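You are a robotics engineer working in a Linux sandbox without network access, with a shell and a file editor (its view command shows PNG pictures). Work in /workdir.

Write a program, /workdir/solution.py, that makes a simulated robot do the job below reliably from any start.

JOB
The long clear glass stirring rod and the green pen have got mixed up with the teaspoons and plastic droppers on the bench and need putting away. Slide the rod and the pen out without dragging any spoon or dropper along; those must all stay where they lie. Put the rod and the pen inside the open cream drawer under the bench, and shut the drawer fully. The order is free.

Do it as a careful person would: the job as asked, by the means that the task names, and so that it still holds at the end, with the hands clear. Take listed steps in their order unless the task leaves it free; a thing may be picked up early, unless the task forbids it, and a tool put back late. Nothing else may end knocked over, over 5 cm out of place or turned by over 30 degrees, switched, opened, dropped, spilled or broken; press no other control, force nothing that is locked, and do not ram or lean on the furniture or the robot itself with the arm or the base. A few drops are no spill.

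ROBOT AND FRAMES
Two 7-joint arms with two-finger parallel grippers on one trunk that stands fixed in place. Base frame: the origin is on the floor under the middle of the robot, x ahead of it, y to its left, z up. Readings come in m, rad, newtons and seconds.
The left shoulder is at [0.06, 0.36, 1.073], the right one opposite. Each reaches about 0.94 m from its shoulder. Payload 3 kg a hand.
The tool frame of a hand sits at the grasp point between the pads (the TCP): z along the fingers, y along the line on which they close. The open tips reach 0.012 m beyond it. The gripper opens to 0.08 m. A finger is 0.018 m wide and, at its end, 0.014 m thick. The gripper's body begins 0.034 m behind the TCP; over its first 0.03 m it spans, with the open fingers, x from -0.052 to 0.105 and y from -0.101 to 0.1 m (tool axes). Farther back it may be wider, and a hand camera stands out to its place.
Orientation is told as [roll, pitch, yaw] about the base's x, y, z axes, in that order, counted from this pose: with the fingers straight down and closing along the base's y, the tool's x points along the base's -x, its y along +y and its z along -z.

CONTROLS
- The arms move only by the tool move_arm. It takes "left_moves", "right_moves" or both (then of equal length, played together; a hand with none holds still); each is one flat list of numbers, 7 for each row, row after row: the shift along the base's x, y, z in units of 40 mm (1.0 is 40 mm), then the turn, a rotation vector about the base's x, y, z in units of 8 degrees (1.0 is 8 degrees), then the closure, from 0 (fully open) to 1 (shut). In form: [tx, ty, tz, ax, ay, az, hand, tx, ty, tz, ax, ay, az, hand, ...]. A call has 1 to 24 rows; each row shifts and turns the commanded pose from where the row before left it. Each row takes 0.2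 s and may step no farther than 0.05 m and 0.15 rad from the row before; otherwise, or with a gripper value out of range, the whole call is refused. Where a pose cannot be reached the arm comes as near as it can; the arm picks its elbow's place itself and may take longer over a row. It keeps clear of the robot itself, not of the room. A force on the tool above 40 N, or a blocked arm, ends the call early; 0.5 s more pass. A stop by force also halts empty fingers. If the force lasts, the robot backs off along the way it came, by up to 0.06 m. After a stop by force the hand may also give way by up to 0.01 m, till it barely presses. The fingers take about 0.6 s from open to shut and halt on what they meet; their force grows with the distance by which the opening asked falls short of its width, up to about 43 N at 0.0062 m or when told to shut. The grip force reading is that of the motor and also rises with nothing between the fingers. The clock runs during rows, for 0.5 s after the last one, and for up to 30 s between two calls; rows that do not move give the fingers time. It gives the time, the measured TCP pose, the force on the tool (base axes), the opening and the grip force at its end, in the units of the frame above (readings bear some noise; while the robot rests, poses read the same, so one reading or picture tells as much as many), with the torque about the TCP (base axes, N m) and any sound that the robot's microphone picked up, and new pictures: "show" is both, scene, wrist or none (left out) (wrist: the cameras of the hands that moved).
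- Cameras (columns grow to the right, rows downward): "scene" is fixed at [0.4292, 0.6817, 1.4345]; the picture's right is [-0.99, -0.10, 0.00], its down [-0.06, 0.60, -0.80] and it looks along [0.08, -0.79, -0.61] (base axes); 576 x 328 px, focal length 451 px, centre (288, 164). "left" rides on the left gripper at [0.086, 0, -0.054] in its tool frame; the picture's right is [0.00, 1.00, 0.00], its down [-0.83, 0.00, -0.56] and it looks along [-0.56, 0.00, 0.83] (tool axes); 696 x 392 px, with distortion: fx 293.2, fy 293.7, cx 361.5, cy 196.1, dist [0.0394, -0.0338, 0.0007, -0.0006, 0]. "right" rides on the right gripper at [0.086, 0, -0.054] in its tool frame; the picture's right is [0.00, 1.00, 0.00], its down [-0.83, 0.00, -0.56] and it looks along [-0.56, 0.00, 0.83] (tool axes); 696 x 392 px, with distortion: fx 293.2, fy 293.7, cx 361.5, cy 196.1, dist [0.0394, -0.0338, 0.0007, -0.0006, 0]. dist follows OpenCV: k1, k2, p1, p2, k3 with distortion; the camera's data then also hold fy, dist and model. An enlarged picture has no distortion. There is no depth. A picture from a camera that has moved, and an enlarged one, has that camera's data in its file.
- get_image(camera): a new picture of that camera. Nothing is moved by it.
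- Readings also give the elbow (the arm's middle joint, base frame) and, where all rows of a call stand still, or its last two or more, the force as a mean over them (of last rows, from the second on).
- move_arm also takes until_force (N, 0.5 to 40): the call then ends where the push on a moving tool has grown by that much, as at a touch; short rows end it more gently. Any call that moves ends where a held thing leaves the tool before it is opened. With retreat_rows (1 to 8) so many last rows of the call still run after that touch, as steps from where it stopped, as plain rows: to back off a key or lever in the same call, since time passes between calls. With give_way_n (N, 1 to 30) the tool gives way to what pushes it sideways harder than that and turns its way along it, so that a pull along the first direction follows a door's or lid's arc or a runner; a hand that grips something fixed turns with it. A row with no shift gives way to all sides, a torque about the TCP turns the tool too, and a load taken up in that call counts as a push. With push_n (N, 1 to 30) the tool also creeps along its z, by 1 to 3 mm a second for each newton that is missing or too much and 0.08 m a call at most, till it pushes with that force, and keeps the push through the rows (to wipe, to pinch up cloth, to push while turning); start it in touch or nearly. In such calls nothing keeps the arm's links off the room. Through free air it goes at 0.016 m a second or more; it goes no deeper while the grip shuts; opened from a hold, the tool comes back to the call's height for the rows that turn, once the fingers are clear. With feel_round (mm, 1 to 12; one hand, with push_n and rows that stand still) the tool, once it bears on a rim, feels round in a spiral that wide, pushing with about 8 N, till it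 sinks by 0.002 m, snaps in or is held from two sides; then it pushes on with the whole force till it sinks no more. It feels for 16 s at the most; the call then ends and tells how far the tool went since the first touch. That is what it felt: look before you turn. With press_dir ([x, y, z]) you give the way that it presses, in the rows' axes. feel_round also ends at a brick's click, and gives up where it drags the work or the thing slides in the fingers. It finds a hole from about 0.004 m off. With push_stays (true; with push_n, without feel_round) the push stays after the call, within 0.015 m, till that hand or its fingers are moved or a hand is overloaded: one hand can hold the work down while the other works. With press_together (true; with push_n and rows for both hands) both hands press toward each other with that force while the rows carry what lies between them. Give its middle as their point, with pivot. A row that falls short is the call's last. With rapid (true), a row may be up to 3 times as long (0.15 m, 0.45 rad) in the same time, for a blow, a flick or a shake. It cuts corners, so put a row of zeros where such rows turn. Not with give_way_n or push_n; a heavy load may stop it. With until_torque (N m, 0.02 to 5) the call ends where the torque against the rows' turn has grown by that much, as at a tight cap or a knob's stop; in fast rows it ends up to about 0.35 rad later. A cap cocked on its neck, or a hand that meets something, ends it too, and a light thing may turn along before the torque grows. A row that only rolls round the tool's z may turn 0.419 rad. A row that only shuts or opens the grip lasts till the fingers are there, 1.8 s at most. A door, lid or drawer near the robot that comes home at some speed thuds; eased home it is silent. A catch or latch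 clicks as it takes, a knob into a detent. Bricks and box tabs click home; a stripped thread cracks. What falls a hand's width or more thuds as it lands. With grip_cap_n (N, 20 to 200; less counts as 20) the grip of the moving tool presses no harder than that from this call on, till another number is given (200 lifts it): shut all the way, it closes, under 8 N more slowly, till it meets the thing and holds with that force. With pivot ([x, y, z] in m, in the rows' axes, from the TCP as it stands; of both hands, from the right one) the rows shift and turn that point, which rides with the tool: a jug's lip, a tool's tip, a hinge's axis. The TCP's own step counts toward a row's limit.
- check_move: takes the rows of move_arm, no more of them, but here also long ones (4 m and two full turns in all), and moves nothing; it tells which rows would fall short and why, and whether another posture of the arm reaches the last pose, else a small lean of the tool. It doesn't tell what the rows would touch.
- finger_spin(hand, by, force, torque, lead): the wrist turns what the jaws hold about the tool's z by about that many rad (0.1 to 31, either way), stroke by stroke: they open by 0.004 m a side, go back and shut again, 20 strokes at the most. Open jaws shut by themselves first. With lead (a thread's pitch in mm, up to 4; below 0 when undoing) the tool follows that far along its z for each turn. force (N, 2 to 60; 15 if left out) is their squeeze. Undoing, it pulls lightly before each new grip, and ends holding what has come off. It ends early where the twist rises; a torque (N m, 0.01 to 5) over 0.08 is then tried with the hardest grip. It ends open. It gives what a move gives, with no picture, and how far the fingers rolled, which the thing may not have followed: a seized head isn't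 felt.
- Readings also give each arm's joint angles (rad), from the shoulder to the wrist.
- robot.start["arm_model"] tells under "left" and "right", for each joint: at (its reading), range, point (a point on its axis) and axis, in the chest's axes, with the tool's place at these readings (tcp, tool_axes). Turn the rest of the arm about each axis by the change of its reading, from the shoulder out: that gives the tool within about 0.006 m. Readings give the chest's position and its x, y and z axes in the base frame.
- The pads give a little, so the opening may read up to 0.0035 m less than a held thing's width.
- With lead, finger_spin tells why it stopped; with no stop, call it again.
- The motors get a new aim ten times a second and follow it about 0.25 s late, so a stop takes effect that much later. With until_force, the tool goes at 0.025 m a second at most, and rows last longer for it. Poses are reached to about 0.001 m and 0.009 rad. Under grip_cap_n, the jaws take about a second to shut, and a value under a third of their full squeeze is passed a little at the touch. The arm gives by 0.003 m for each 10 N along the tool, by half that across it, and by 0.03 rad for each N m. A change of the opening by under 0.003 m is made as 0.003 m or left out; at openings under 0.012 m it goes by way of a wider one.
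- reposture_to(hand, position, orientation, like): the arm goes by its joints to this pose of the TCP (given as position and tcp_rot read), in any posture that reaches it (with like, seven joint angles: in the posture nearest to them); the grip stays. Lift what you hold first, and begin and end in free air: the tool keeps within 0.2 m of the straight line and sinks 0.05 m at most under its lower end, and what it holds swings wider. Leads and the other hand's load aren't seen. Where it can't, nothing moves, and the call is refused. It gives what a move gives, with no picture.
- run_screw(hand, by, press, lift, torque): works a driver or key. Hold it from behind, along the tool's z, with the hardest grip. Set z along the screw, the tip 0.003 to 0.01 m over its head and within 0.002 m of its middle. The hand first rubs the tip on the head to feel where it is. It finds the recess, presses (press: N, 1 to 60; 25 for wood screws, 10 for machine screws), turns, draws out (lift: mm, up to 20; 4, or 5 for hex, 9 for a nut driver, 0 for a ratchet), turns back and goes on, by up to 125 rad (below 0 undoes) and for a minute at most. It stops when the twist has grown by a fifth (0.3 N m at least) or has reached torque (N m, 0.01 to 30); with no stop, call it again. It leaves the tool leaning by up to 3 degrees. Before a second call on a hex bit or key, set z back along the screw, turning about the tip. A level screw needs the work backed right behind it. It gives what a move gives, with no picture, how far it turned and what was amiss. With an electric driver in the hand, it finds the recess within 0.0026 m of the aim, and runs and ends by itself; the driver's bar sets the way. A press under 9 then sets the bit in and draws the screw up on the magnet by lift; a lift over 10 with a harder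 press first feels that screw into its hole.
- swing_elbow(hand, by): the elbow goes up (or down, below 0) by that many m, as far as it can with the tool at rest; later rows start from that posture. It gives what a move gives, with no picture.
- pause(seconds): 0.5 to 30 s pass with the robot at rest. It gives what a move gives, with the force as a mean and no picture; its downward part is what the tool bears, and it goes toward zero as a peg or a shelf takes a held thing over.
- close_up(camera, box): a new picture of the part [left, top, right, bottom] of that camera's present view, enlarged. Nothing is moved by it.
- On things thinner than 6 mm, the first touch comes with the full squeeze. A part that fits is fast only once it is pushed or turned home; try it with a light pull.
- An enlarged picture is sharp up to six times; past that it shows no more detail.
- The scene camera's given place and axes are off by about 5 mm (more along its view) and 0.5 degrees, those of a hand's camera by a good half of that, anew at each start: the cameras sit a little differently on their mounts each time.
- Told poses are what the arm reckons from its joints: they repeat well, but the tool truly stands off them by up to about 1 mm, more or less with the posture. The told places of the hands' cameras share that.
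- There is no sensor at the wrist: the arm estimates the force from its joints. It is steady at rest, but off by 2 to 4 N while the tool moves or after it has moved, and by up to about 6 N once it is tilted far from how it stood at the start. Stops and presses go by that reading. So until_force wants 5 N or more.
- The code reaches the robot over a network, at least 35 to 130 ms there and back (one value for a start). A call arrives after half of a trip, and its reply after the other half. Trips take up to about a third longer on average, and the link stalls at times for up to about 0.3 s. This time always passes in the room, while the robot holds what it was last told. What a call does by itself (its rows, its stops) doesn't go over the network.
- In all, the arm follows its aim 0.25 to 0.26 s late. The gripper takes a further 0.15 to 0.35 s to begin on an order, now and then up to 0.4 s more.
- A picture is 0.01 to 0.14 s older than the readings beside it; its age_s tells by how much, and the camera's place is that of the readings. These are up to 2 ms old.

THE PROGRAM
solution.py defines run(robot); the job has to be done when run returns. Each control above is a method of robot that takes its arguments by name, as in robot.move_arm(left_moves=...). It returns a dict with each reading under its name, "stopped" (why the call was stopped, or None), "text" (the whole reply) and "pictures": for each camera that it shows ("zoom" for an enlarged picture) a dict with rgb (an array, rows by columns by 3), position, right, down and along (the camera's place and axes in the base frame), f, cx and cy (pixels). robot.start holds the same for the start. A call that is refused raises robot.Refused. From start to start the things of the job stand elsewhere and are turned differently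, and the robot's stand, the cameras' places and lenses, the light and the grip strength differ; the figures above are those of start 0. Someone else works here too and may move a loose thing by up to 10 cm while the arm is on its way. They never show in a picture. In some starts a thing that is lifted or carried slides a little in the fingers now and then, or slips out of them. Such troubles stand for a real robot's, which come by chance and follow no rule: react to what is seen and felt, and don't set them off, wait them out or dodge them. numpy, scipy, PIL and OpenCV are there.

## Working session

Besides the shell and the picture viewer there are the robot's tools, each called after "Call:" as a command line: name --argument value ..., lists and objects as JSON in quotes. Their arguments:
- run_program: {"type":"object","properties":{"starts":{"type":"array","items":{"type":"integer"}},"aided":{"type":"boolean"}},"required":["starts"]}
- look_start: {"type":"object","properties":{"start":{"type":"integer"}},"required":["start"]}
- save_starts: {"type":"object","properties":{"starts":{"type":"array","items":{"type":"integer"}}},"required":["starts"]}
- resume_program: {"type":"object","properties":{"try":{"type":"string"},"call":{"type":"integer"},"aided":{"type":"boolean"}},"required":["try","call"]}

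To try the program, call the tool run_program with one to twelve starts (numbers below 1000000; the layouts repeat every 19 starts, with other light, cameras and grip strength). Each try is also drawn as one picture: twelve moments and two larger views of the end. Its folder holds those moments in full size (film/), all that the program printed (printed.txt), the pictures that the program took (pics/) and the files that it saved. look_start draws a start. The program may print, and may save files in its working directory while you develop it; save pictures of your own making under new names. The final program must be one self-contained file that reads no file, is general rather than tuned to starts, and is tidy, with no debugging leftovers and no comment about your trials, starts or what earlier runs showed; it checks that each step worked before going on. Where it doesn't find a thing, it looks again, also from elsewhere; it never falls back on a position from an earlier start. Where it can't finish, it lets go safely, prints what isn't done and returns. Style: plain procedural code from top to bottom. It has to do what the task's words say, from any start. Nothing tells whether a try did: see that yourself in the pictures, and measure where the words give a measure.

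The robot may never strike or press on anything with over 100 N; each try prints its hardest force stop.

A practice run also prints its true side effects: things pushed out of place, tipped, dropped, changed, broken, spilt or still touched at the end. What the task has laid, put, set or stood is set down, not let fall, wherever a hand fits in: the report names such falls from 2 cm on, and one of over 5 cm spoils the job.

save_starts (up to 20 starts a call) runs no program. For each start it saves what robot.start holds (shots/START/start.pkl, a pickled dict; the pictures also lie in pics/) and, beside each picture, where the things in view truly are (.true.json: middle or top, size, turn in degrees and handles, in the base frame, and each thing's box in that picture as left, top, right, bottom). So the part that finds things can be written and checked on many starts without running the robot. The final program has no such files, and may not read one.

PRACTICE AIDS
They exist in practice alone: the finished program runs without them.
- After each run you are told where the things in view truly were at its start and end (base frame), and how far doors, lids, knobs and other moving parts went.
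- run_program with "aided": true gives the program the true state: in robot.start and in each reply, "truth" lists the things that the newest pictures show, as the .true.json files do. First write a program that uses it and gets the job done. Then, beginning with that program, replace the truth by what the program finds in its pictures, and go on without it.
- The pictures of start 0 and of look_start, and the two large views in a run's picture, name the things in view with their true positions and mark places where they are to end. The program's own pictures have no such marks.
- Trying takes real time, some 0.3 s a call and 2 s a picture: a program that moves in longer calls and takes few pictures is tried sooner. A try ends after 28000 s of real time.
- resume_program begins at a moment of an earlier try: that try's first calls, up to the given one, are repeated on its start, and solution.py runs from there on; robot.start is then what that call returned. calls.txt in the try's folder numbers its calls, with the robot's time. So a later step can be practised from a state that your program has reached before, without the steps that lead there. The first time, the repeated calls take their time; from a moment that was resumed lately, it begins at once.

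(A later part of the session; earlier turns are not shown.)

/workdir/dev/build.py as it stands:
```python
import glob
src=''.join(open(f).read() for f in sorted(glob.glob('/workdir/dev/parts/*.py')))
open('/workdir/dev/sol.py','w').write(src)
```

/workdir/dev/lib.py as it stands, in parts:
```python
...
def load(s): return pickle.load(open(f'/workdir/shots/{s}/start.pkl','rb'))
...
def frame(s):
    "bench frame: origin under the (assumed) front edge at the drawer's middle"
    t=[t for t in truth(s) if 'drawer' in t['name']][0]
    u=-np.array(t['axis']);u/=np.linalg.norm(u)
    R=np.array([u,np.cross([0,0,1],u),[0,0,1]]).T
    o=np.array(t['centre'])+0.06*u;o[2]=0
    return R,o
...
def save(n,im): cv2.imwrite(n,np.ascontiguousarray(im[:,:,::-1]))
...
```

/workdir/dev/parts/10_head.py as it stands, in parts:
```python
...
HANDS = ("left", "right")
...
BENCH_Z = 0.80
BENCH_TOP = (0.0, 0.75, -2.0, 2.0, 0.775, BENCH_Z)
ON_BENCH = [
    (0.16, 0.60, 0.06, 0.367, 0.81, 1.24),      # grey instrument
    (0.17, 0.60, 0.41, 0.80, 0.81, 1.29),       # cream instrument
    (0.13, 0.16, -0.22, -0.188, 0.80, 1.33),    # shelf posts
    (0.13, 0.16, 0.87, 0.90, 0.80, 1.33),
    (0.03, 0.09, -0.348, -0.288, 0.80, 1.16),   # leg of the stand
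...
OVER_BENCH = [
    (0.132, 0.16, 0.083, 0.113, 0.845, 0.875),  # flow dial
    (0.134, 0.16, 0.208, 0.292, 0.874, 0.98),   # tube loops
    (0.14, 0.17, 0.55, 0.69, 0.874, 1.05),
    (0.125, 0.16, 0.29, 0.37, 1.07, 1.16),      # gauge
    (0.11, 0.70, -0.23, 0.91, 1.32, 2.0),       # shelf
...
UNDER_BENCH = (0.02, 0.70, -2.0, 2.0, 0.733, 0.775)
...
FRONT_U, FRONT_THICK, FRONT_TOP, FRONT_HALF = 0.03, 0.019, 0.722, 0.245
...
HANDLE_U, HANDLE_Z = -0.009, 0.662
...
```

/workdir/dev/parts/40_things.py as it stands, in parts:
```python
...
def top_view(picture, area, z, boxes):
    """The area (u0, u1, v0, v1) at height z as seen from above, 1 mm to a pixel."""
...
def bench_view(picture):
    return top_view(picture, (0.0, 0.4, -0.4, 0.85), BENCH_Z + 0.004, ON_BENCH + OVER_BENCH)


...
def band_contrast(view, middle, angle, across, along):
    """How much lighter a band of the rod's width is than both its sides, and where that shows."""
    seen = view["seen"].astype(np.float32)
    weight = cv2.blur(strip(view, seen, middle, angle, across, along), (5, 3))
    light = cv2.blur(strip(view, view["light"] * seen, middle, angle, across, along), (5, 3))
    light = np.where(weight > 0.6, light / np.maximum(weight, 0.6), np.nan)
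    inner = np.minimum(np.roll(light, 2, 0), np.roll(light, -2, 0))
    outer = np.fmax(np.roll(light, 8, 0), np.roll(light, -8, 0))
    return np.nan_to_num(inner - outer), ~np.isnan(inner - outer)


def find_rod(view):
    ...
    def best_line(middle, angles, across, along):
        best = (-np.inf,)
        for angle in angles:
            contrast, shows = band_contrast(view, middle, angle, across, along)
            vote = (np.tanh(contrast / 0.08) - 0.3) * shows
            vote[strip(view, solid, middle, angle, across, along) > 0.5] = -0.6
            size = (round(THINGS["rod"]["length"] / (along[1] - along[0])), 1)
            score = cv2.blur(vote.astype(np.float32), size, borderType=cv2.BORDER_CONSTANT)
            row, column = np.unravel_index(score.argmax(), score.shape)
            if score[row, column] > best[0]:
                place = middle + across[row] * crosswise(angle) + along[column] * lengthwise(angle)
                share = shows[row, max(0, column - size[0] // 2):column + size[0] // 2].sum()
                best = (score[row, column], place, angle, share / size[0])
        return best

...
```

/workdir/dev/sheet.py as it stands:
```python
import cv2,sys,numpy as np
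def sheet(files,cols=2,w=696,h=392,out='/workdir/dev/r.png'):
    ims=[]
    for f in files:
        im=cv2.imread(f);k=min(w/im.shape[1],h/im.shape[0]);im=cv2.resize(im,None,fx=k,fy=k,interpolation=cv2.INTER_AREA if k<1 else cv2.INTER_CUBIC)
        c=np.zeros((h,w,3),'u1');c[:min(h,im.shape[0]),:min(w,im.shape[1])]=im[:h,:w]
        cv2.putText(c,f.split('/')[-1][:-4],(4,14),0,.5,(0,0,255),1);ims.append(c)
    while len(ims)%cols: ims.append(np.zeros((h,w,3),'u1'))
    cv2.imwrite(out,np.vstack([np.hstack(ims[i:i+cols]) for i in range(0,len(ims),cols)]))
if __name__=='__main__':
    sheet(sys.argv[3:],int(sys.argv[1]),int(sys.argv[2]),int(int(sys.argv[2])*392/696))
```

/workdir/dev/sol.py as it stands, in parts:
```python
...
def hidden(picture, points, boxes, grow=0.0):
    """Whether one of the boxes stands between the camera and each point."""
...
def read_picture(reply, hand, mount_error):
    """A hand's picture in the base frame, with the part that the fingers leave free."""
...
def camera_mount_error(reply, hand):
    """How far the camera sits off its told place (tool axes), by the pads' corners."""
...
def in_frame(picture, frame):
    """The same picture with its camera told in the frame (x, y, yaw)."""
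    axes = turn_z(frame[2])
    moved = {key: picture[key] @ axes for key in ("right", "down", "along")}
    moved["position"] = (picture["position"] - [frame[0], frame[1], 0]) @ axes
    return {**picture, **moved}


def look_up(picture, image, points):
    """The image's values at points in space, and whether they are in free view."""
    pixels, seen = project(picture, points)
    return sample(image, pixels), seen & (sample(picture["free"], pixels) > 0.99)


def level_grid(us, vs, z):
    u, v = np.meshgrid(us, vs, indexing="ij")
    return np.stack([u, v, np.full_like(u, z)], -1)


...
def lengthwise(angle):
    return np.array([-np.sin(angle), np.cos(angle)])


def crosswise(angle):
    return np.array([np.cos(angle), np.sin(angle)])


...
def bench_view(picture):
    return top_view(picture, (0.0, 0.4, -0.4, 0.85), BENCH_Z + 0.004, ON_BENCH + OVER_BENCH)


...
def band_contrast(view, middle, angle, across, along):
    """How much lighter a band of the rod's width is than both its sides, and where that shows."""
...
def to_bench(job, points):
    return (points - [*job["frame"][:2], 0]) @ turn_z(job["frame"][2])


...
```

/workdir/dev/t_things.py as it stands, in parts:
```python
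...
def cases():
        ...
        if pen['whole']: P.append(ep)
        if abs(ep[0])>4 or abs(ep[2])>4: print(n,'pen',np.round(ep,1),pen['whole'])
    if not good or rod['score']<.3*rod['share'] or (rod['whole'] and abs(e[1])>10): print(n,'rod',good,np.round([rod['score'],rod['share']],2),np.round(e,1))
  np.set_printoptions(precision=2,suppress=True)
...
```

View /workdir/dev/r.png

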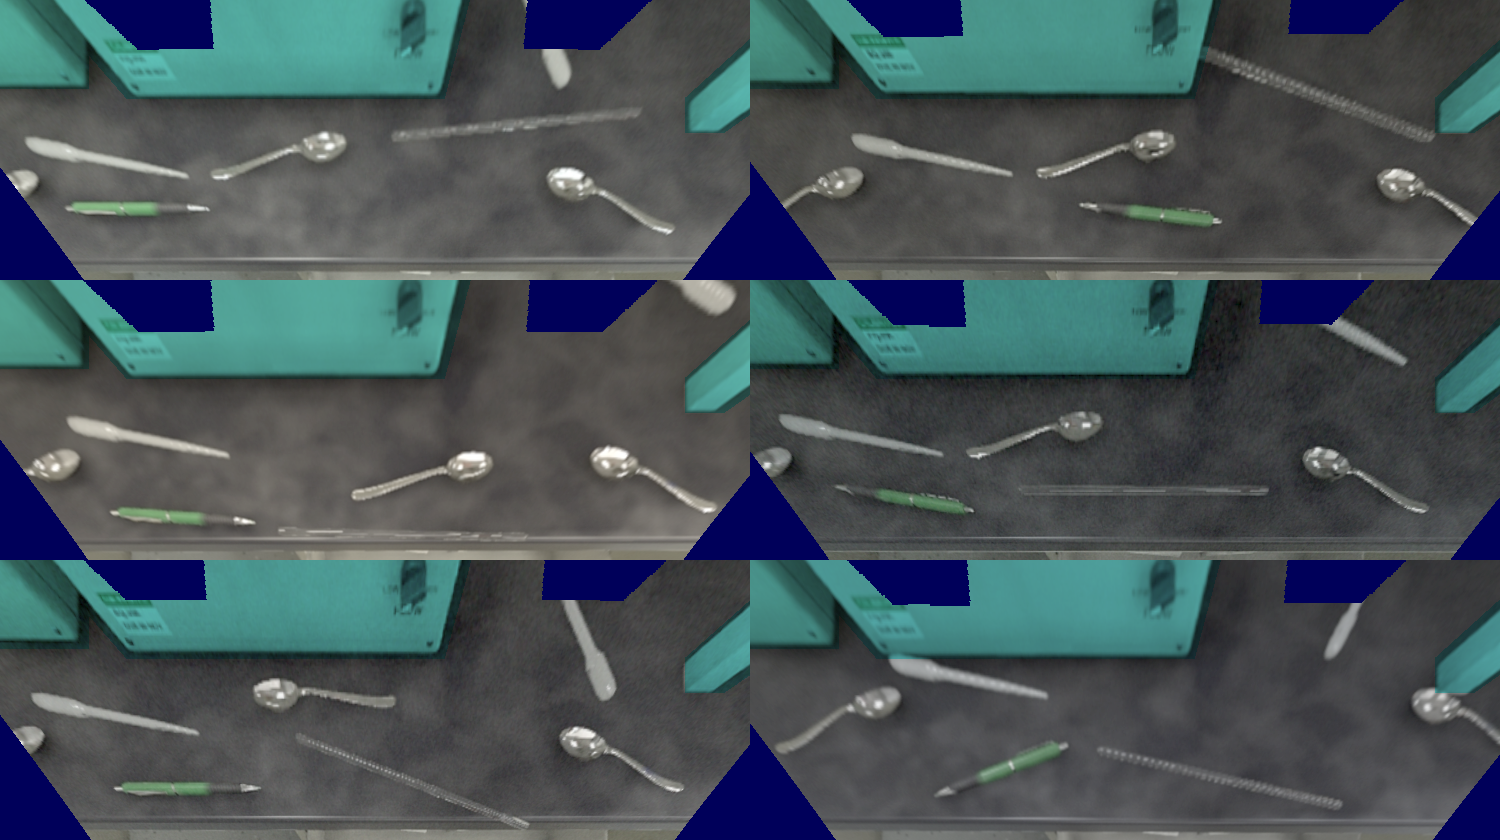

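```bash
cd /workdir/dev; cat > a7.py <<'E'
import lib,sol,pickle,numpy as np,cv2
ims=[]
def add(p):
    g=sol.level_grid(np.arange(.03,-.02,-.0005),np.arange(.45,-.25,-.0005),.804)
    im,seen=sol.look_up(p,p['rgb'],g)
    im=(255*(im/255.)**.6).astype('u1');im[~seen]=(0,0,90)
    im[60,::20]=(255,0,0)
    ims.append(im)
for s,k in [(1,2),(2,2),(7,2),(12,2),(15,2),(7,0),(7,1)]:
    fr,me,data=pickle.load(open(f'../runs/006_start{s}/survey.pkl','rb'))
    r,h=data[k]
    add(sol.in_frame(sol.read_picture(r,h,me[h]),fr))
for s in (26,45):
    d=lib.load(s);R,o=lib.frame(s);fr=np.array([o[0],o[1],np.arctan2(R[1,0],R[0,0])])
    for h in sol.HANDS[:1]:
        add(sol.in_frame(sol.read_picture(d,h,sol.camera_mount_error(d,h)),fr))
lib.save('r.png',np.vstack(ims))
E
python3 a7.py
```

```text
(no output)
```

View /workdir/dev/r.png

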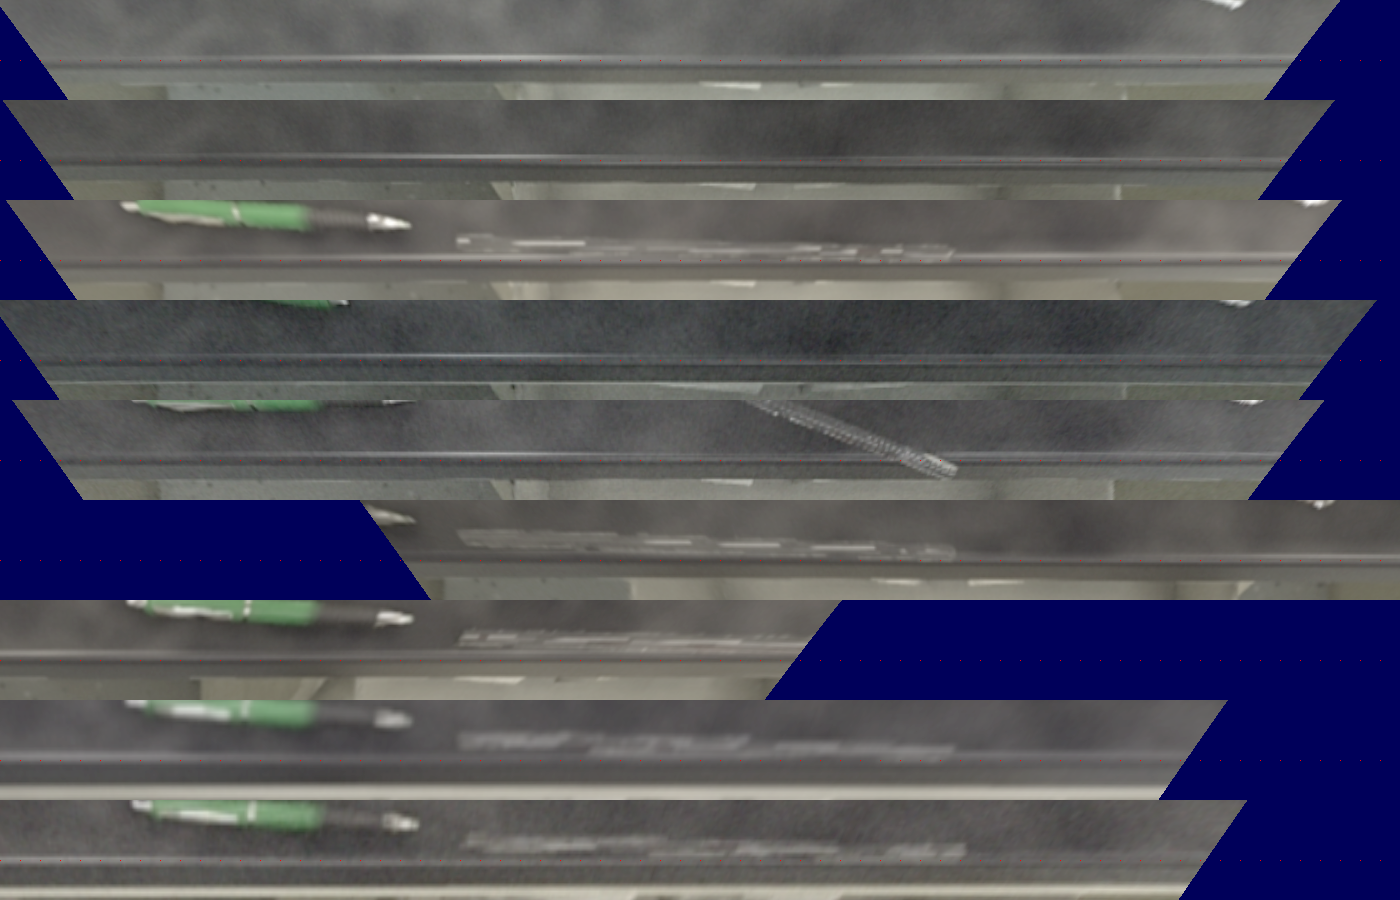

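```bash
cd /workdir/dev; python3 - <<'E'
import re
s=open('parts/40_things.py').read()
s=s.replace("return top_view(picture, (0.0, 0.4, -0.4, 0.85), BENCH_Z + 0.004, ON_BENCH + OVER_BENCH)","return top_view(picture, (0.003, 0.4, -0.4, 0.85), BENCH_Z + 0.004, ON_BENCH + OVER_BENCH)")
open('parts/40_things.py','w').write(s)
E
python3 build.py; time python3 t_things.py 0 38
```

```text
sv7.1 rod False [0.63 0.99] [ 1.3 93.9  3.1]
0r pen [  4.  -32.6  -7.6] False
1l rod False [0.52 0.77] [-132.5  211.7   -6. ]
1r rod False [0.64 0.99] [-129.2 -230.1   -6. ]
2l rod False [0.43 0.99] [-160.7   77.4   19.8]
4l rod False [0.65 0.99] [-42.9  73.8   0.2]
4r rod True [0.63 0.99] [-4.1 19.2  0. ]
5r pen [ 0.3 11.7 -5.4] False
6r pen [ 3.2 -1.  -7.1] False
9l pen [ 5.  19.  -2.9] True
9r pen [  2.5   3.2 -13.8] False
10l pen [ 5.9 21.1 -0.8] True
11r pen [ 0.1  1.1 -7.5] False
13r rod False [0.58 0.99] [-4.430e+01 -3.173e+02  2.000e-01]
16r rod False [0.51 0.82] [-4.580e+01 -4.053e+02  2.000e-01]
19r pen [  2.8 -23.7  -5.2] True
23r rod False [0.61 0.99] [-4.560e+01 -4.123e+02  2.000e-01]
24l pen [ 5.8 20.2 -2.3] True
26l pen [ 4.5 21.5 -2.6] True
28r rod False [0.42 0.99] [-4.520e+01 -2.251e+02  2.000e-01]
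32r rod False [0.53 0.99] [ -47.8 -279.7    1.2]
34l pen [ 4.  18.7 -1.4] True
35r rod False [0.36 0.62] [-13.2 -83.7   0. ]
36r rod False [0.55 0.94] [ -39.1 -316.6   13.5]
37r rod True [0.61 0.94] [ -0.2 -31.9   0. ]
56 [ 1.33  5.54 -1.42] [ 2.08 19.44  1.22] 20.104647489215683
93 59 [ 1.    0.68  0.99 -0.42 -0.99  0.05  1.34] [0.   0.04 0.02 1.67 5.3  0.53 0.34] [  1.     0.55   0.9   -4.91 -31.89  -1.25   0.8 ]
real	2m0.088s
user	2m24.120s
sys	0m12.443s
```

```bash
cd /workdir/dev; cat > a8.py <<'E'
import lib,sol,pickle,numpy as np,cv2,sys
ims=[]
for n in sys.argv[1:]:
    s=int(n[:-1]);h={'l':'left','r':'right'}[n[-1]]
    d=lib.load(s);R,o=lib.frame(s);fr=np.array([o[0],o[1],np.arctan2(R[1,0],R[0,0])])
    p=sol.in_frame(sol.read_picture(d,h,sol.camera_mount_error(d,h)),fr)
    g=sol.level_grid(np.arange(.07,-.02,-.00075),np.arange(.55,-.45,-.00075),.804)
    im,seen=sol.look_up(p,p['rgb'],g)
    im=(255*(im/255.)**.6).astype('u1');im[~seen]=(0,0,90)
    im[int(.07/.00075),::20]=(255,0,0)
    ims.append(im);print(n,p['position'].round(2))
lib.save('r.png',np.vstack(ims))
E
python3 a8.py 1r 4l 13r 23r 28r 36r 2l
```

```text
1r [-0.37  0.11  1.1 ]
4l [-0.04  0.41  1.1 ]
13r [-0.39  0.21  1.13]
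23r [-0.28 -0.02  1.06]
28r [-0.28 -0.13  1.05]
36r [-0.35 -0.13  1.09]
2l [-0.15  0.3   1.14]
```

View /workdir/dev/r.png

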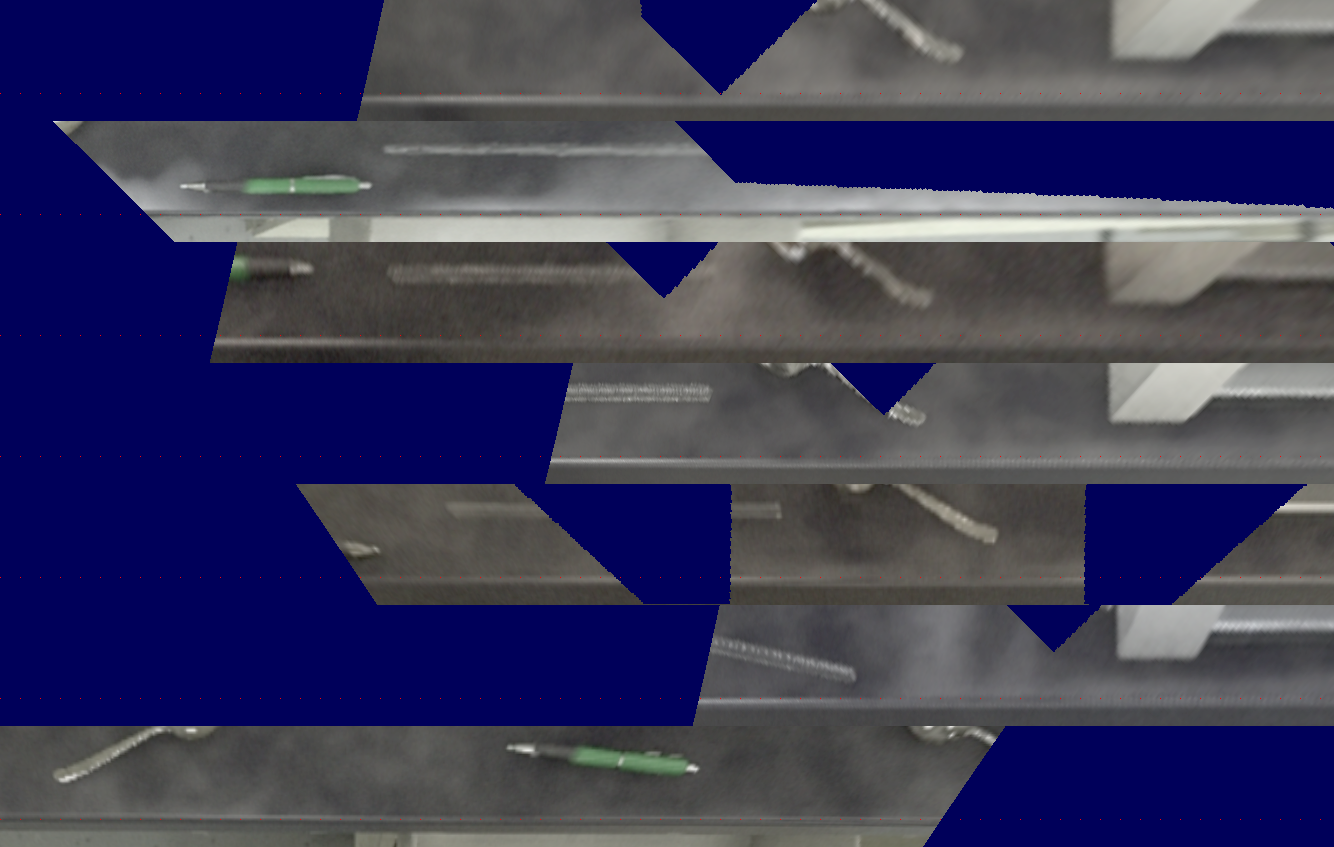

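```bash
cd /workdir/dev; python3 - <<'E'
import re
s=open('parts/40_things.py').read()
s=s.replace("""    outer = np.fmax(np.roll(light, 8, 0), np.roll(light, -8, 0))
""","""    near = np.stack([np.roll(light, 7, 0), np.roll(light, -7, 0)])
    far = np.stack([np.roll(light, 12, 0), np.roll(light, -12, 0)])
    outer = np.fmax(*(near + np.fmax(near - far, 0)))
""")
open('parts/40_things.py','w').write(s)
s=open('t_things.py').read()
s=s.replace("if abs(ep[0])>4 or abs(ep[2])>4:","if abs(ep[0])>7 or abs(ep[2])>14:")
open('t_things.py','w').write(s)
E
python3 build.py; (python3 t_things.py 0 38 > o1.txt &  python3 t_things.py 38 76 > o2.txt; wait); cat o1.txt o2.txt
```

```text
sv1.0 rod False [0.49 0.99] [-133.6 -237.7   -5.5]
sv2.0 rod False [0.39 0.99] [-160.8 -174.6   20. ]
sv2.1 rod False [0.2  0.34] [-154.6   53.9   14. ]
sv2.2 rod False [0.1  0.14] [134.2 613.6  46. ]
sv7.1 rod True [0.56 0.99] [ 1.2 93.9  2.4]
1l rod False [0.43 0.73] [-125.   207.6   -4.8]
1r rod False [0.33 0.96] [-127.  -266.7   -6.2]
2l rod False [0.27 0.99] [-160.6   41.4   19.8]
4r rod False [0.19 0.27] [-421.  -110.1   88.2]
9r rod False [0.11 0.22] [-51.1 100.5  -2. ]
13r rod False [0.17 0.3 ] [415.3 104.4  89. ]
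16r rod False [0.45 0.75] [-4.580e+01 -4.233e+02  2.000e-01]
17r rod False [0.35 0.54] [ -37.3 -415.9   13.2]
19r rod True [0.27 0.99] [-0.3  3.7 -1. ]
20l rod False [0.06 0.38] [-134.7   35.2   -8. ]
21l rod False [0.05 0.13] [-432.   282.1  -56.2]
23r rod False [0.43 0.94] [ -45.5 -426.1    0.5]
32r rod False [0.09 0.23] [-175.6 -283.7   71. ]
35r rod False [0.32 0.74] [-12.7 -85.7   0.2]
36r rod False [0.32 0.71] [ -34.4 -372.9   13. ]
37r rod True [0.59 0.94] [ -0.3 -33.9   0.2]
56 [ 1.33  5.54 -1.42] [ 2.08 19.44  1.22] 20.104647489215683
93 54 [ 1.    0.64  0.99 -0.41  0.31  0.15  2.06] [ 0.    0.08  0.02  1.64 13.77  0.54  0.63] [  1.     0.27   0.9   -4.93 -33.89  -1.     1.03]
sv1.0 rod False [0.49 0.99] [-133.6 -237.7   -5.5]
sv2.0 rod False [0.39 0.99] [-160.8 -174.6   20. ]
sv2.1 rod False [0.2  0.34] [-154.6   53.9   14. ]
sv2.2 rod False [0.1  0.14] [134.2 613.6  46. ]
sv7.1 rod True [0.56 0.99] [ 1.2 93.9  2.4]
40l rod False [0.16 0.63] [164.  583.6  49.5]
42l rod False [0.32 0.59] [-24.2 266.1   1. ]
43r rod False [0.07 0.12] [-64.5 283.4 -11. ]
50l rod True [0.16 0.55] [-2.5  0.5 -0.2]
54l rod False [0.36 0.73] [-13.6   1.3   0.8]
58r rod False [0.26 0.46] [-131.9 -393.3   -6. ]
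59r rod False [0.09 0.24] [-160.3   81.7   24.5]
62r rod False [0.21 0.3 ] [ 133.9 -274.8  -34.5]
64r rod True [0.57 0.98] [ 0.2 42.1  1. ]
68r rod True [0.15 0.62] [ 0.  -9.5  0.5]
70r rod False [0.25 0.48] [ -29.4 -534.4   -1.5]
73r rod False [0.44 0.64] [ -49.5 -451.6    0.8]
74r rod False [0.27 0.42] [ -42.6 -389.3   14. ]
54 [ 1.24  5.6  -1.33] [ 1.94 19.42  1.22] 20.118914290072297
93 55 [ 1.    0.66  0.99 -0.08  1.94  0.07  2.09] [ 0.    0.07  0.01  1.82 13.95  0.55  0.63] [ 1.    0.36  0.95 -5.8  -7.03 -1.25  0.84]
```

```bash
cd /workdir/dev; python3 - <<'E'
import re
s=open('parts/40_things.py').read()
s=s.replace("""    near = np.stack([np.roll(light, 7, 0), np.roll(light, -7, 0)])
    far = np.stack([np.roll(light, 12, 0), np.roll(light, -12, 0)])
    outer = np.fmax(*(near + np.fmax(near - far, 0)))
""","""    outer = np.fmax(np.roll(light, 8, 0), np.roll(light, -8, 0))
""")
s=s.replace('''    return top_view(picture, (0.003, 0.4, -0.4, 0.85), BENCH_Z + 0.004, ON_BENCH + OVER_BENCH)
''','''    """The bench top from above, without the light stripe that runs all along its edge."""
    view = top_view(picture, (0.003, 0.4, -0.4, 0.85), BENCH_Z + 0.004, ON_BENCH + OVER_BENCH)
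    if view is not None:
        for row in np.flatnonzero((view["places"][:, 0, 0] < 0.03) & (view["seen"].sum(1) > 380)):
            view["light"][row] -= np.percentile(view["excess"][row, view["seen"][row]], 35)
    return view
''')
open('parts/40_things.py','w').write(s)
E
python3 build.py; (python3 t_things.py 0 38 > o1.txt &  python3 t_things.py 38 76 > o2.txt; wait); cat o1.txt o2.txt
```

```text
sv7.1 rod False [0.55 0.99] [ 1.3 93.9  3.1]
1l rod False [0.52 0.77] [-132.5  211.7   -6. ]
1r rod False [0.61 0.99] [-125.2 -231.8   -6.8]
4r rod True [0.63 0.99] [-4.1 19.2  0. ]
16r rod False [0.44 0.83] [ -34.7 -404.2   -1. ]
23r rod False [0.59 0.99] [ -46.4 -412.1    0.5]
28r rod False [0.31 0.99] [ -39.3 -225.3    0. ]
35r rod False [0.36 0.62] [-13.2 -83.7   0. ]
36r rod False [0.51 0.9 ] [ -29.6 -326.5   12. ]
37r rod True [0.62 0.94] [ -0.2 -31.9   0. ]
56 [ 1.33  5.54 -1.42] [ 2.08 19.44  1.22] 20.104647489215683
93 59 [ 1.    0.67  0.99 -0.43 -1.01  0.02  2.18] [0.   0.04 0.02 1.67 5.29 0.5  0.59] [  1.     0.55   0.9   -4.91 -31.89  -1.25   1.16]
sv7.1 rod False [0.55 0.99] [ 1.3 93.9  3.1]
39l rod True [0.57 0.99] [ -2.2 -19.5   0.5]
42l rod False [0.33 0.63] [-2.740e+01  2.564e+02  2.000e-01]
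45r rod False [0.2  0.56] [ 1.40e+01 -4.76e+02  2.00e-01]
54l rod False [0.62 0.99] [-13.5 309.3   0.5]
55r rod False [0.42 0.9 ] [ -28.9 -327.8   12. ]
62r rod False [0.32 0.83] [-24.2 -68.7   0.2]
69l rod False [0.46 0.99] [-44.8 228.8  -0.8]
70r rod False [0.52 0.99] [ -38.  -350.    -0.5]
74r rod False [0.28 0.42] [ -43.6 -389.3   14. ]
54 [ 1.24  5.6  -1.33] [ 1.94 19.42  1.22] 20.118914290072297
93 59 [ 1.    0.68  0.99 -0.01 -0.62 -0.05  2.17] [0.   0.03 0.02 1.88 3.27 0.51 0.59] [  1.     0.55   0.9   -5.96 -19.46  -1.25   1.14]
```

```bash
cd /workdir/dev; cat > t_c.py <<'E'
import t_things as T,sol,numpy as np,sys,pickle,cv2
out=[]
for n,p,fr,tr in T.cases():
    v=sol.bench_view(p)
    if v is None: continue
    r=[x for x in tr if x['name']=='stirring rod'][0]
    c=sol.to_bench({'frame':fr},np.array(r['centre']))[:2];a=np.radians(r['yaw'])-fr[2]-np.pi/2
    con,sh=sol.band_contrast(v,c,a,np.arange(-.016,.0161,.001),np.arange(-.12,.12,.002))
    best=max(range(11,22),key=lambda k:con[k].sum())
    ct=np.percentile(con[best][sh[best]],[20,50]) if sh[best].sum()>30 else [np.nan]*2
    # the strongest other line along the edge
    d=np.abs((v['places']-c)@sol.crosswise(a))<.011;d&=np.abs((v['places']-c)@sol.lengthwise(a))<.13
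    v2=dict(v);v2['seen']=v['seen']&~d
    con,sh=sol.band_contrast(v2,np.array([0.012,0.2]),0,np.arange(-.025,.025,.001),np.arange(-.6,.6,.002))
    f=cv2.blur(np.clip(con,-.2,.3).astype('f4'),(125,1),borderType=cv2.BORDER_CONSTANT)[12:38].max()
    out.append((n,p['position'][0],*ct,f))
o=np.array([x[1:] for x in out])
for name,m in (('front',o[:,0]>-.22),('far',o[:,0]<=-.22)):
    print(name,m.sum(),'true p20',np.nanpercentile(o[m,1],[0,5,50]).round(2),'true med',np.nanpercentile(o[m,2],[0,5,50,100]).round(2),'false',np.percentile(o[m,3],[50,95,100]).round(2))
print([(x[0],round(x[3],2)) for x in out if x[3]<.17]);print([(x[0],round(float(x[4]),2)) for x in out if x[4]>.07])
E
time python3 t_c.py 0 76
```

```text
front 117 true p20 [-0.11  0.1   0.24] true med [0.01 0.17 0.31 0.48] false [0.08 0.17 0.19]
far 52 true p20 [-0.01  0.07  0.21] true med [0.12 0.16 0.28 0.42] false [0.07 0.13 0.15]
[('sv2.1', np.float64(0.17)), ('1r', np.float64(0.15)), ('16r', np.float64(0.16)), ('21l', np.float64(0.12)), ('35r', np.float64(0.08)), ('42l', np.float64(0.01)), ('45r', np.float64(0.11)), ('54l', np.float64(0.09)), ('57r', np.float64(0.14))]
[('sv1.0', 0.1), ('sv12.0', 0.08), ('sv15.0', 0.13), ('sv15.2', 0.08), ('sv2.0', 0.09), ('sv7.0', 0.08), ('sv7.1', 0.09), ('sv7.2', 0.08), ('1l', 0.19), ('1r', 0.13), ('2l', 0.07), ('3l', 0.16), ('3r', 0.17), ('4l', 0.14), ('5l', 0.09), ('5r', 0.08), ('6l', 0.1), ('6r', 0.08), ('7l', 0.1), ('7r', 0.09), ('8l', 0.15), ('9l', 0.15), ('9r', 0.08), ('10r', 0.18), ('13l', 0.17), ('13r', 0.08), ('14l', 0.15), ('14r', 0.19), ('16l', 0.11), ('16r', 0.16), ('17l', 0.15), ('17r', 0.13), ('20r', 0.08), ('22l', 0.1), ('23l', 0.14), ('23r', 0.14), ('24l', 0.09), ('24r', 0.1), ('26l', 0.08), ('28l', 0.12), ('28r', 0.08), ('30r', 0.08), ('31l', 0.11), ('32r',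 0.09), ('33l', 0.1), ('34l', 0.08), ('34r', 0.07), ('35l', 0.13), ('35r', 0.1), ('36r', 0.12), ('37r', 0.15), ('39l', 0.08), ('39r', 0.09), ('41l', 0.07), ('42l', 0.12), ('43l', 0.16), ('44r', 0.07), ('45l', 0.09), ('46l', 0.13), ('47l', 0.13), ('48l', 0.13), ('49l', 0.17), ('49r', 0.07), ('51l', 0.16), ('52l', 0.16), ('52r', 0.1), ('53l', 0.07), ('54r', 0.09), ('55r', 0.08), ('56l', 0.1), ('58l', 0.14), ('58r', 0.08), ('59l', 0.1), ('60r', 0.1), ('61l', 0.13), ('62l', 0.09), ('62r', 0.11), ('63l', 0.17), ('63r', 0.16), ('64l', 0.09), ('65l', 0.08), ('66l', 0.13), ('66r', 0.15), ('67l', 0.12), ('69l', 0.1), ('70l', 0.12), ('70r', 0.1), ('71l', 0.17), ('71r', 0.09), ('72l', 0.07), ('73l', 0.11), ('73r', 0.16), ('74r', 0.1), ('75l', 0.15)]
real	1m42.651s
user	1m34.252s
sys	0m4.292s
```

```bash
cd /workdir/dev; sed -i 's|vote = (np.tanh(contrast / 0.08) - 0.3) \* shows|vote = (np.tanh(contrast / 0.2) - 0.4) * shows|' parts/40_things.py
python3 - <<'E'
s=open('/workdir/dev/t_things.py').read()
s=s.replace("rod['score']<.3*rod['share']","rod['score']<.25")
open('/workdir/dev/t_things.py','w').write(s)
E
python3 build.py; (python3 t_things.py 0 38 > o1.txt &  python3 t_things.py 38 76 > o2.txt; wait); cat o1.txt o2.txt
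```

```text
sv2.1 rod False [0.11 0.19] [-132.3    7.9   15.2]
1l rod False [0.36 0.74] [-132.5  205.7   -6. ]
1r rod False [0.18 0.99] [-125.2 -231.8   -6.8]
4r rod True [0.46 0.99] [-4.  19.2  0.2]
5l rod True [0.23 0.99] [-1.   6.5  0. ]
9r rod True [0.24 0.57] [ 0.2 -1.3  0.2]
16r rod False [0.27 0.54] [ -54.4 -431.2    1.8]
21l rod True [0.05 0.42] [-2.   2.2  0.8]
23r rod True [0.21 0.44] [-3.  -0.4  0.5]
28r rod True [0.19 0.41] [ 1.7  0.8 -0.2]
32r rod True [0.2  0.65] [-0.  -2.6  0.2]
35r rod True [0.18 0.41] [  1.7 142.3   0.8]
36r rod True [0.19 0.45] [-1.8  0.5  1.8]
56 [ 1.33  5.54 -1.42] [ 2.08 19.44  1.22] 20.104647489215683
93 57 [ 1.    0.46  0.99 -0.5  -0.54  0.02  1.85] [0.   0.07 0.02 1.67 3.56 0.44 0.53] [ 1.    0.23  0.9  -4.89 -6.58 -1.25  1.02]
sv2.1 rod False [0.11 0.19] [-132.3    7.9   15.2]
39l rod True [0.44 0.99] [ -2.  -19.5  -0.2]
42l rod False [0.19 0.62] [-2.740e+01  2.584e+02  2.000e-01]
43r rod True [0.16 0.5 ] [-0.8 -2.8 -0.2]
45l rod True [0.43 0.97] [  0.5 -11.6   1.2]
45r rod True [0.09 0.23] [ -1.1 -92.2   1.8]
54l rod False [0.29 0.99] [-1.430e+01  3.073e+02  2.000e-01]
55r rod True [0.24 0.54] [-0.3 -1.   1. ]
62r rod False [0.15 0.3 ] [ 134.4 -275.3  -34.8]
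65r rod False [0.45 0.94] [-6.   0.3  1.2]
73r rod False [0.29 0.51] [-4.68e+01 -4.82e+02  2.00e-01]
74r rod False [0.16 0.38] [ -37.8 -396.8   13.2]
54 [ 1.24  5.6  -1.33] [ 1.94 19.42  1.22] 20.118914290072297
93 56 [ 1.    0.47  0.99  0.02 -0.98 -0.09  1.85] [0.   0.05 0.01 1.73 3.54 0.44 0.53] [  1.     0.33   0.91  -3.72 -19.48  -1.25   0.81]
```

```bash
cd /workdir/dev; python3 sheet.py 2 696 $(for s in 1 2 7 12 15 17; do ls ../runs/006_start$s/pics/*left.png | tail -1; done)
```

```text
(no output)
```

View /workdir/dev/r.png

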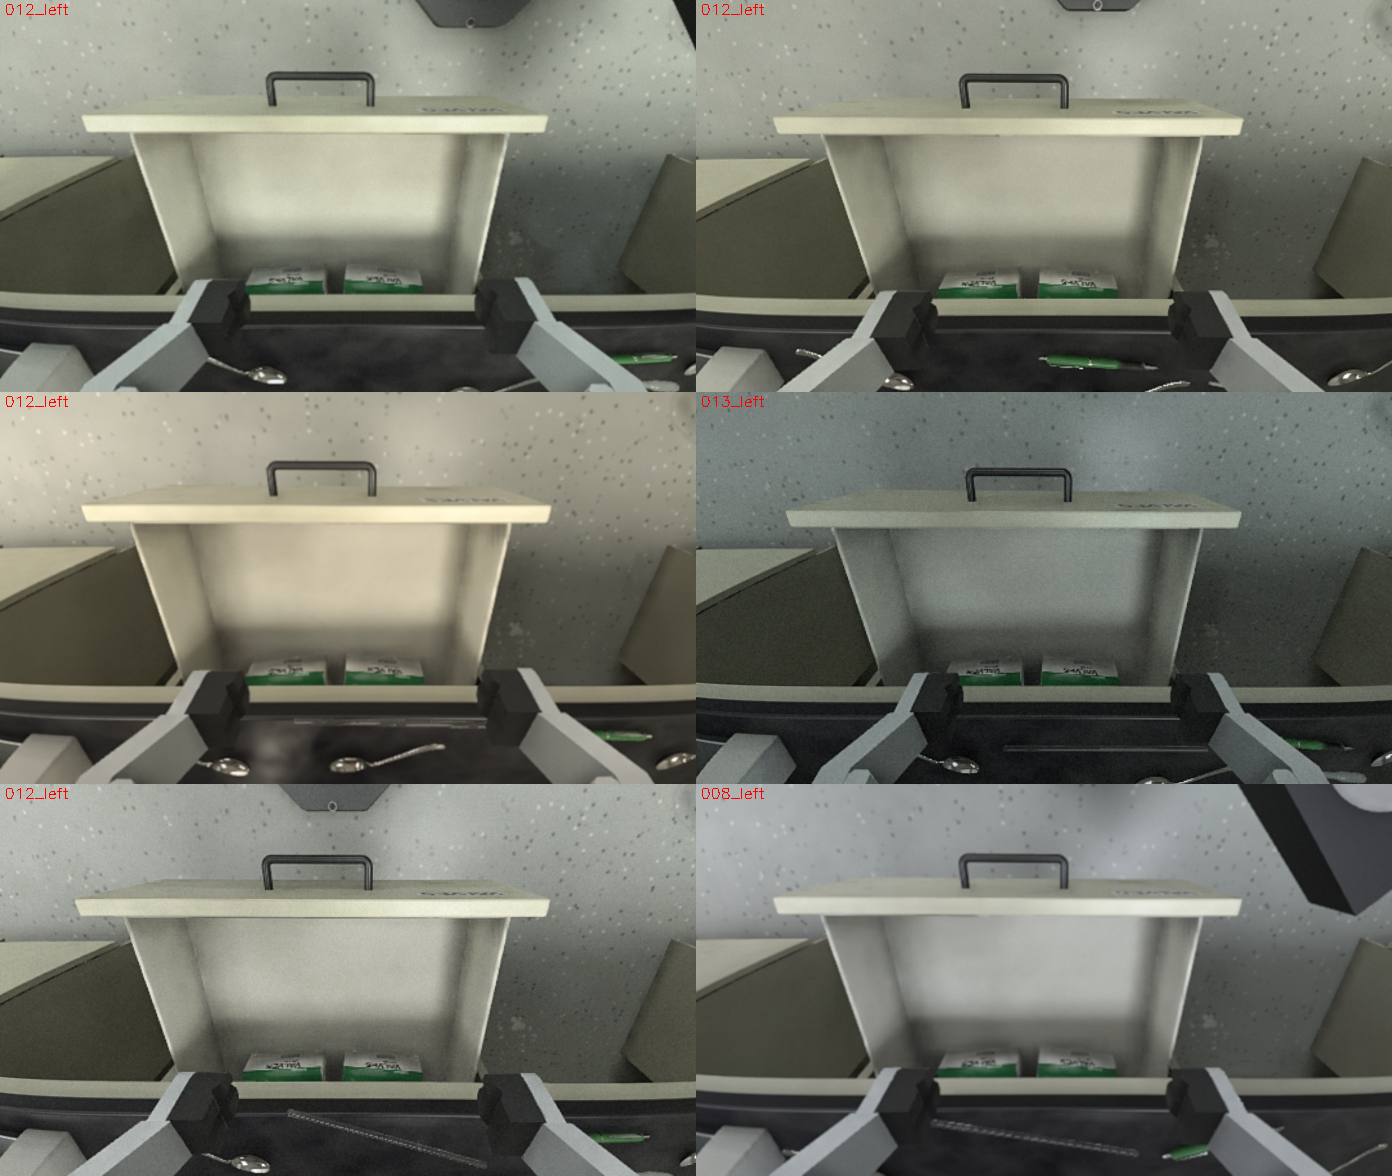

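```bash
cd /workdir/dev; python3 - <<'E'
s=open('parts/30_bench.py').read()
s=s.rstrip('\n')+'''


def find_drawer(picture):
    """How far the drawer stands out, by its dark handle and the light top of its front."""
    outs = np.arange(-0.02, 0.42, 0.001)

    def light(u, vs, z):
        grid = level_grid(u - outs, vs, z)
        values, seen = look_up(picture, picture["log"], grid)
        return np.where(seen & ~hidden(picture, grid, [BENCH_TOP, UNDER_BENCH]), values, np.nan)

    def dark_bar(vs):
        beside = np.minimum(*[light(HANDLE_U + off, vs, HANDLE_Z) for off in (-0.012, 0.012)])
        bar = sum(light(HANDLE_U + off, vs, HANDLE_Z) for off in (-0.003, 0, 0.003)) / 3
        return np.nan_to_num(beside - bar).clip(0, 1).mean(1)

    vs = np.arange(-0.2, 0.2, 0.005)
    rim = [light(FRONT_U + FRONT_THICK + off, vs, FRONT_TOP) for off in (-0.004, 0.004)]
    score = (dark_bar(vs[np.abs(vs) < 0.05]) - dark_bar(vs[np.abs(vs) > 0.1])
             + np.nan_to_num(rim[0] - rim[1]).clip(-0.2, 0.2).mean(1))
    print("drawer", outs[score.argmax()].round(3), score.max().round(2), score[np.abs(outs - outs[score.argmax()]) > 0.02].max().round(2)) #DEV
    return outs[score.argmax()] if score.max() > 0.3 else None


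'''
open('parts/30_bench.py','w').write(s)
E
python3 build.py; python3 - <<'E'
import sys;sys.path.insert(0,'/workdir/dev')
import lib,sol,pickle,glob,numpy as np
for f in sorted(glob.glob('/workdir/runs/*/survey.pkl')):
    fr,me,data=pickle.load(open(f,'rb'));r,h=data[-1]
    sol.find_drawer(sol.in_frame(sol.read_picture(r,h,me[h]),fr))
E
```

```text
drawer 0.244 0.74 0.13
drawer 0.244 0.72 0.11
drawer 0.243 0.68 0.13
drawer 0.246 0.66 0.13
drawer 0.245 0.8 0.12
drawer 0.245 0.76 0.11
```

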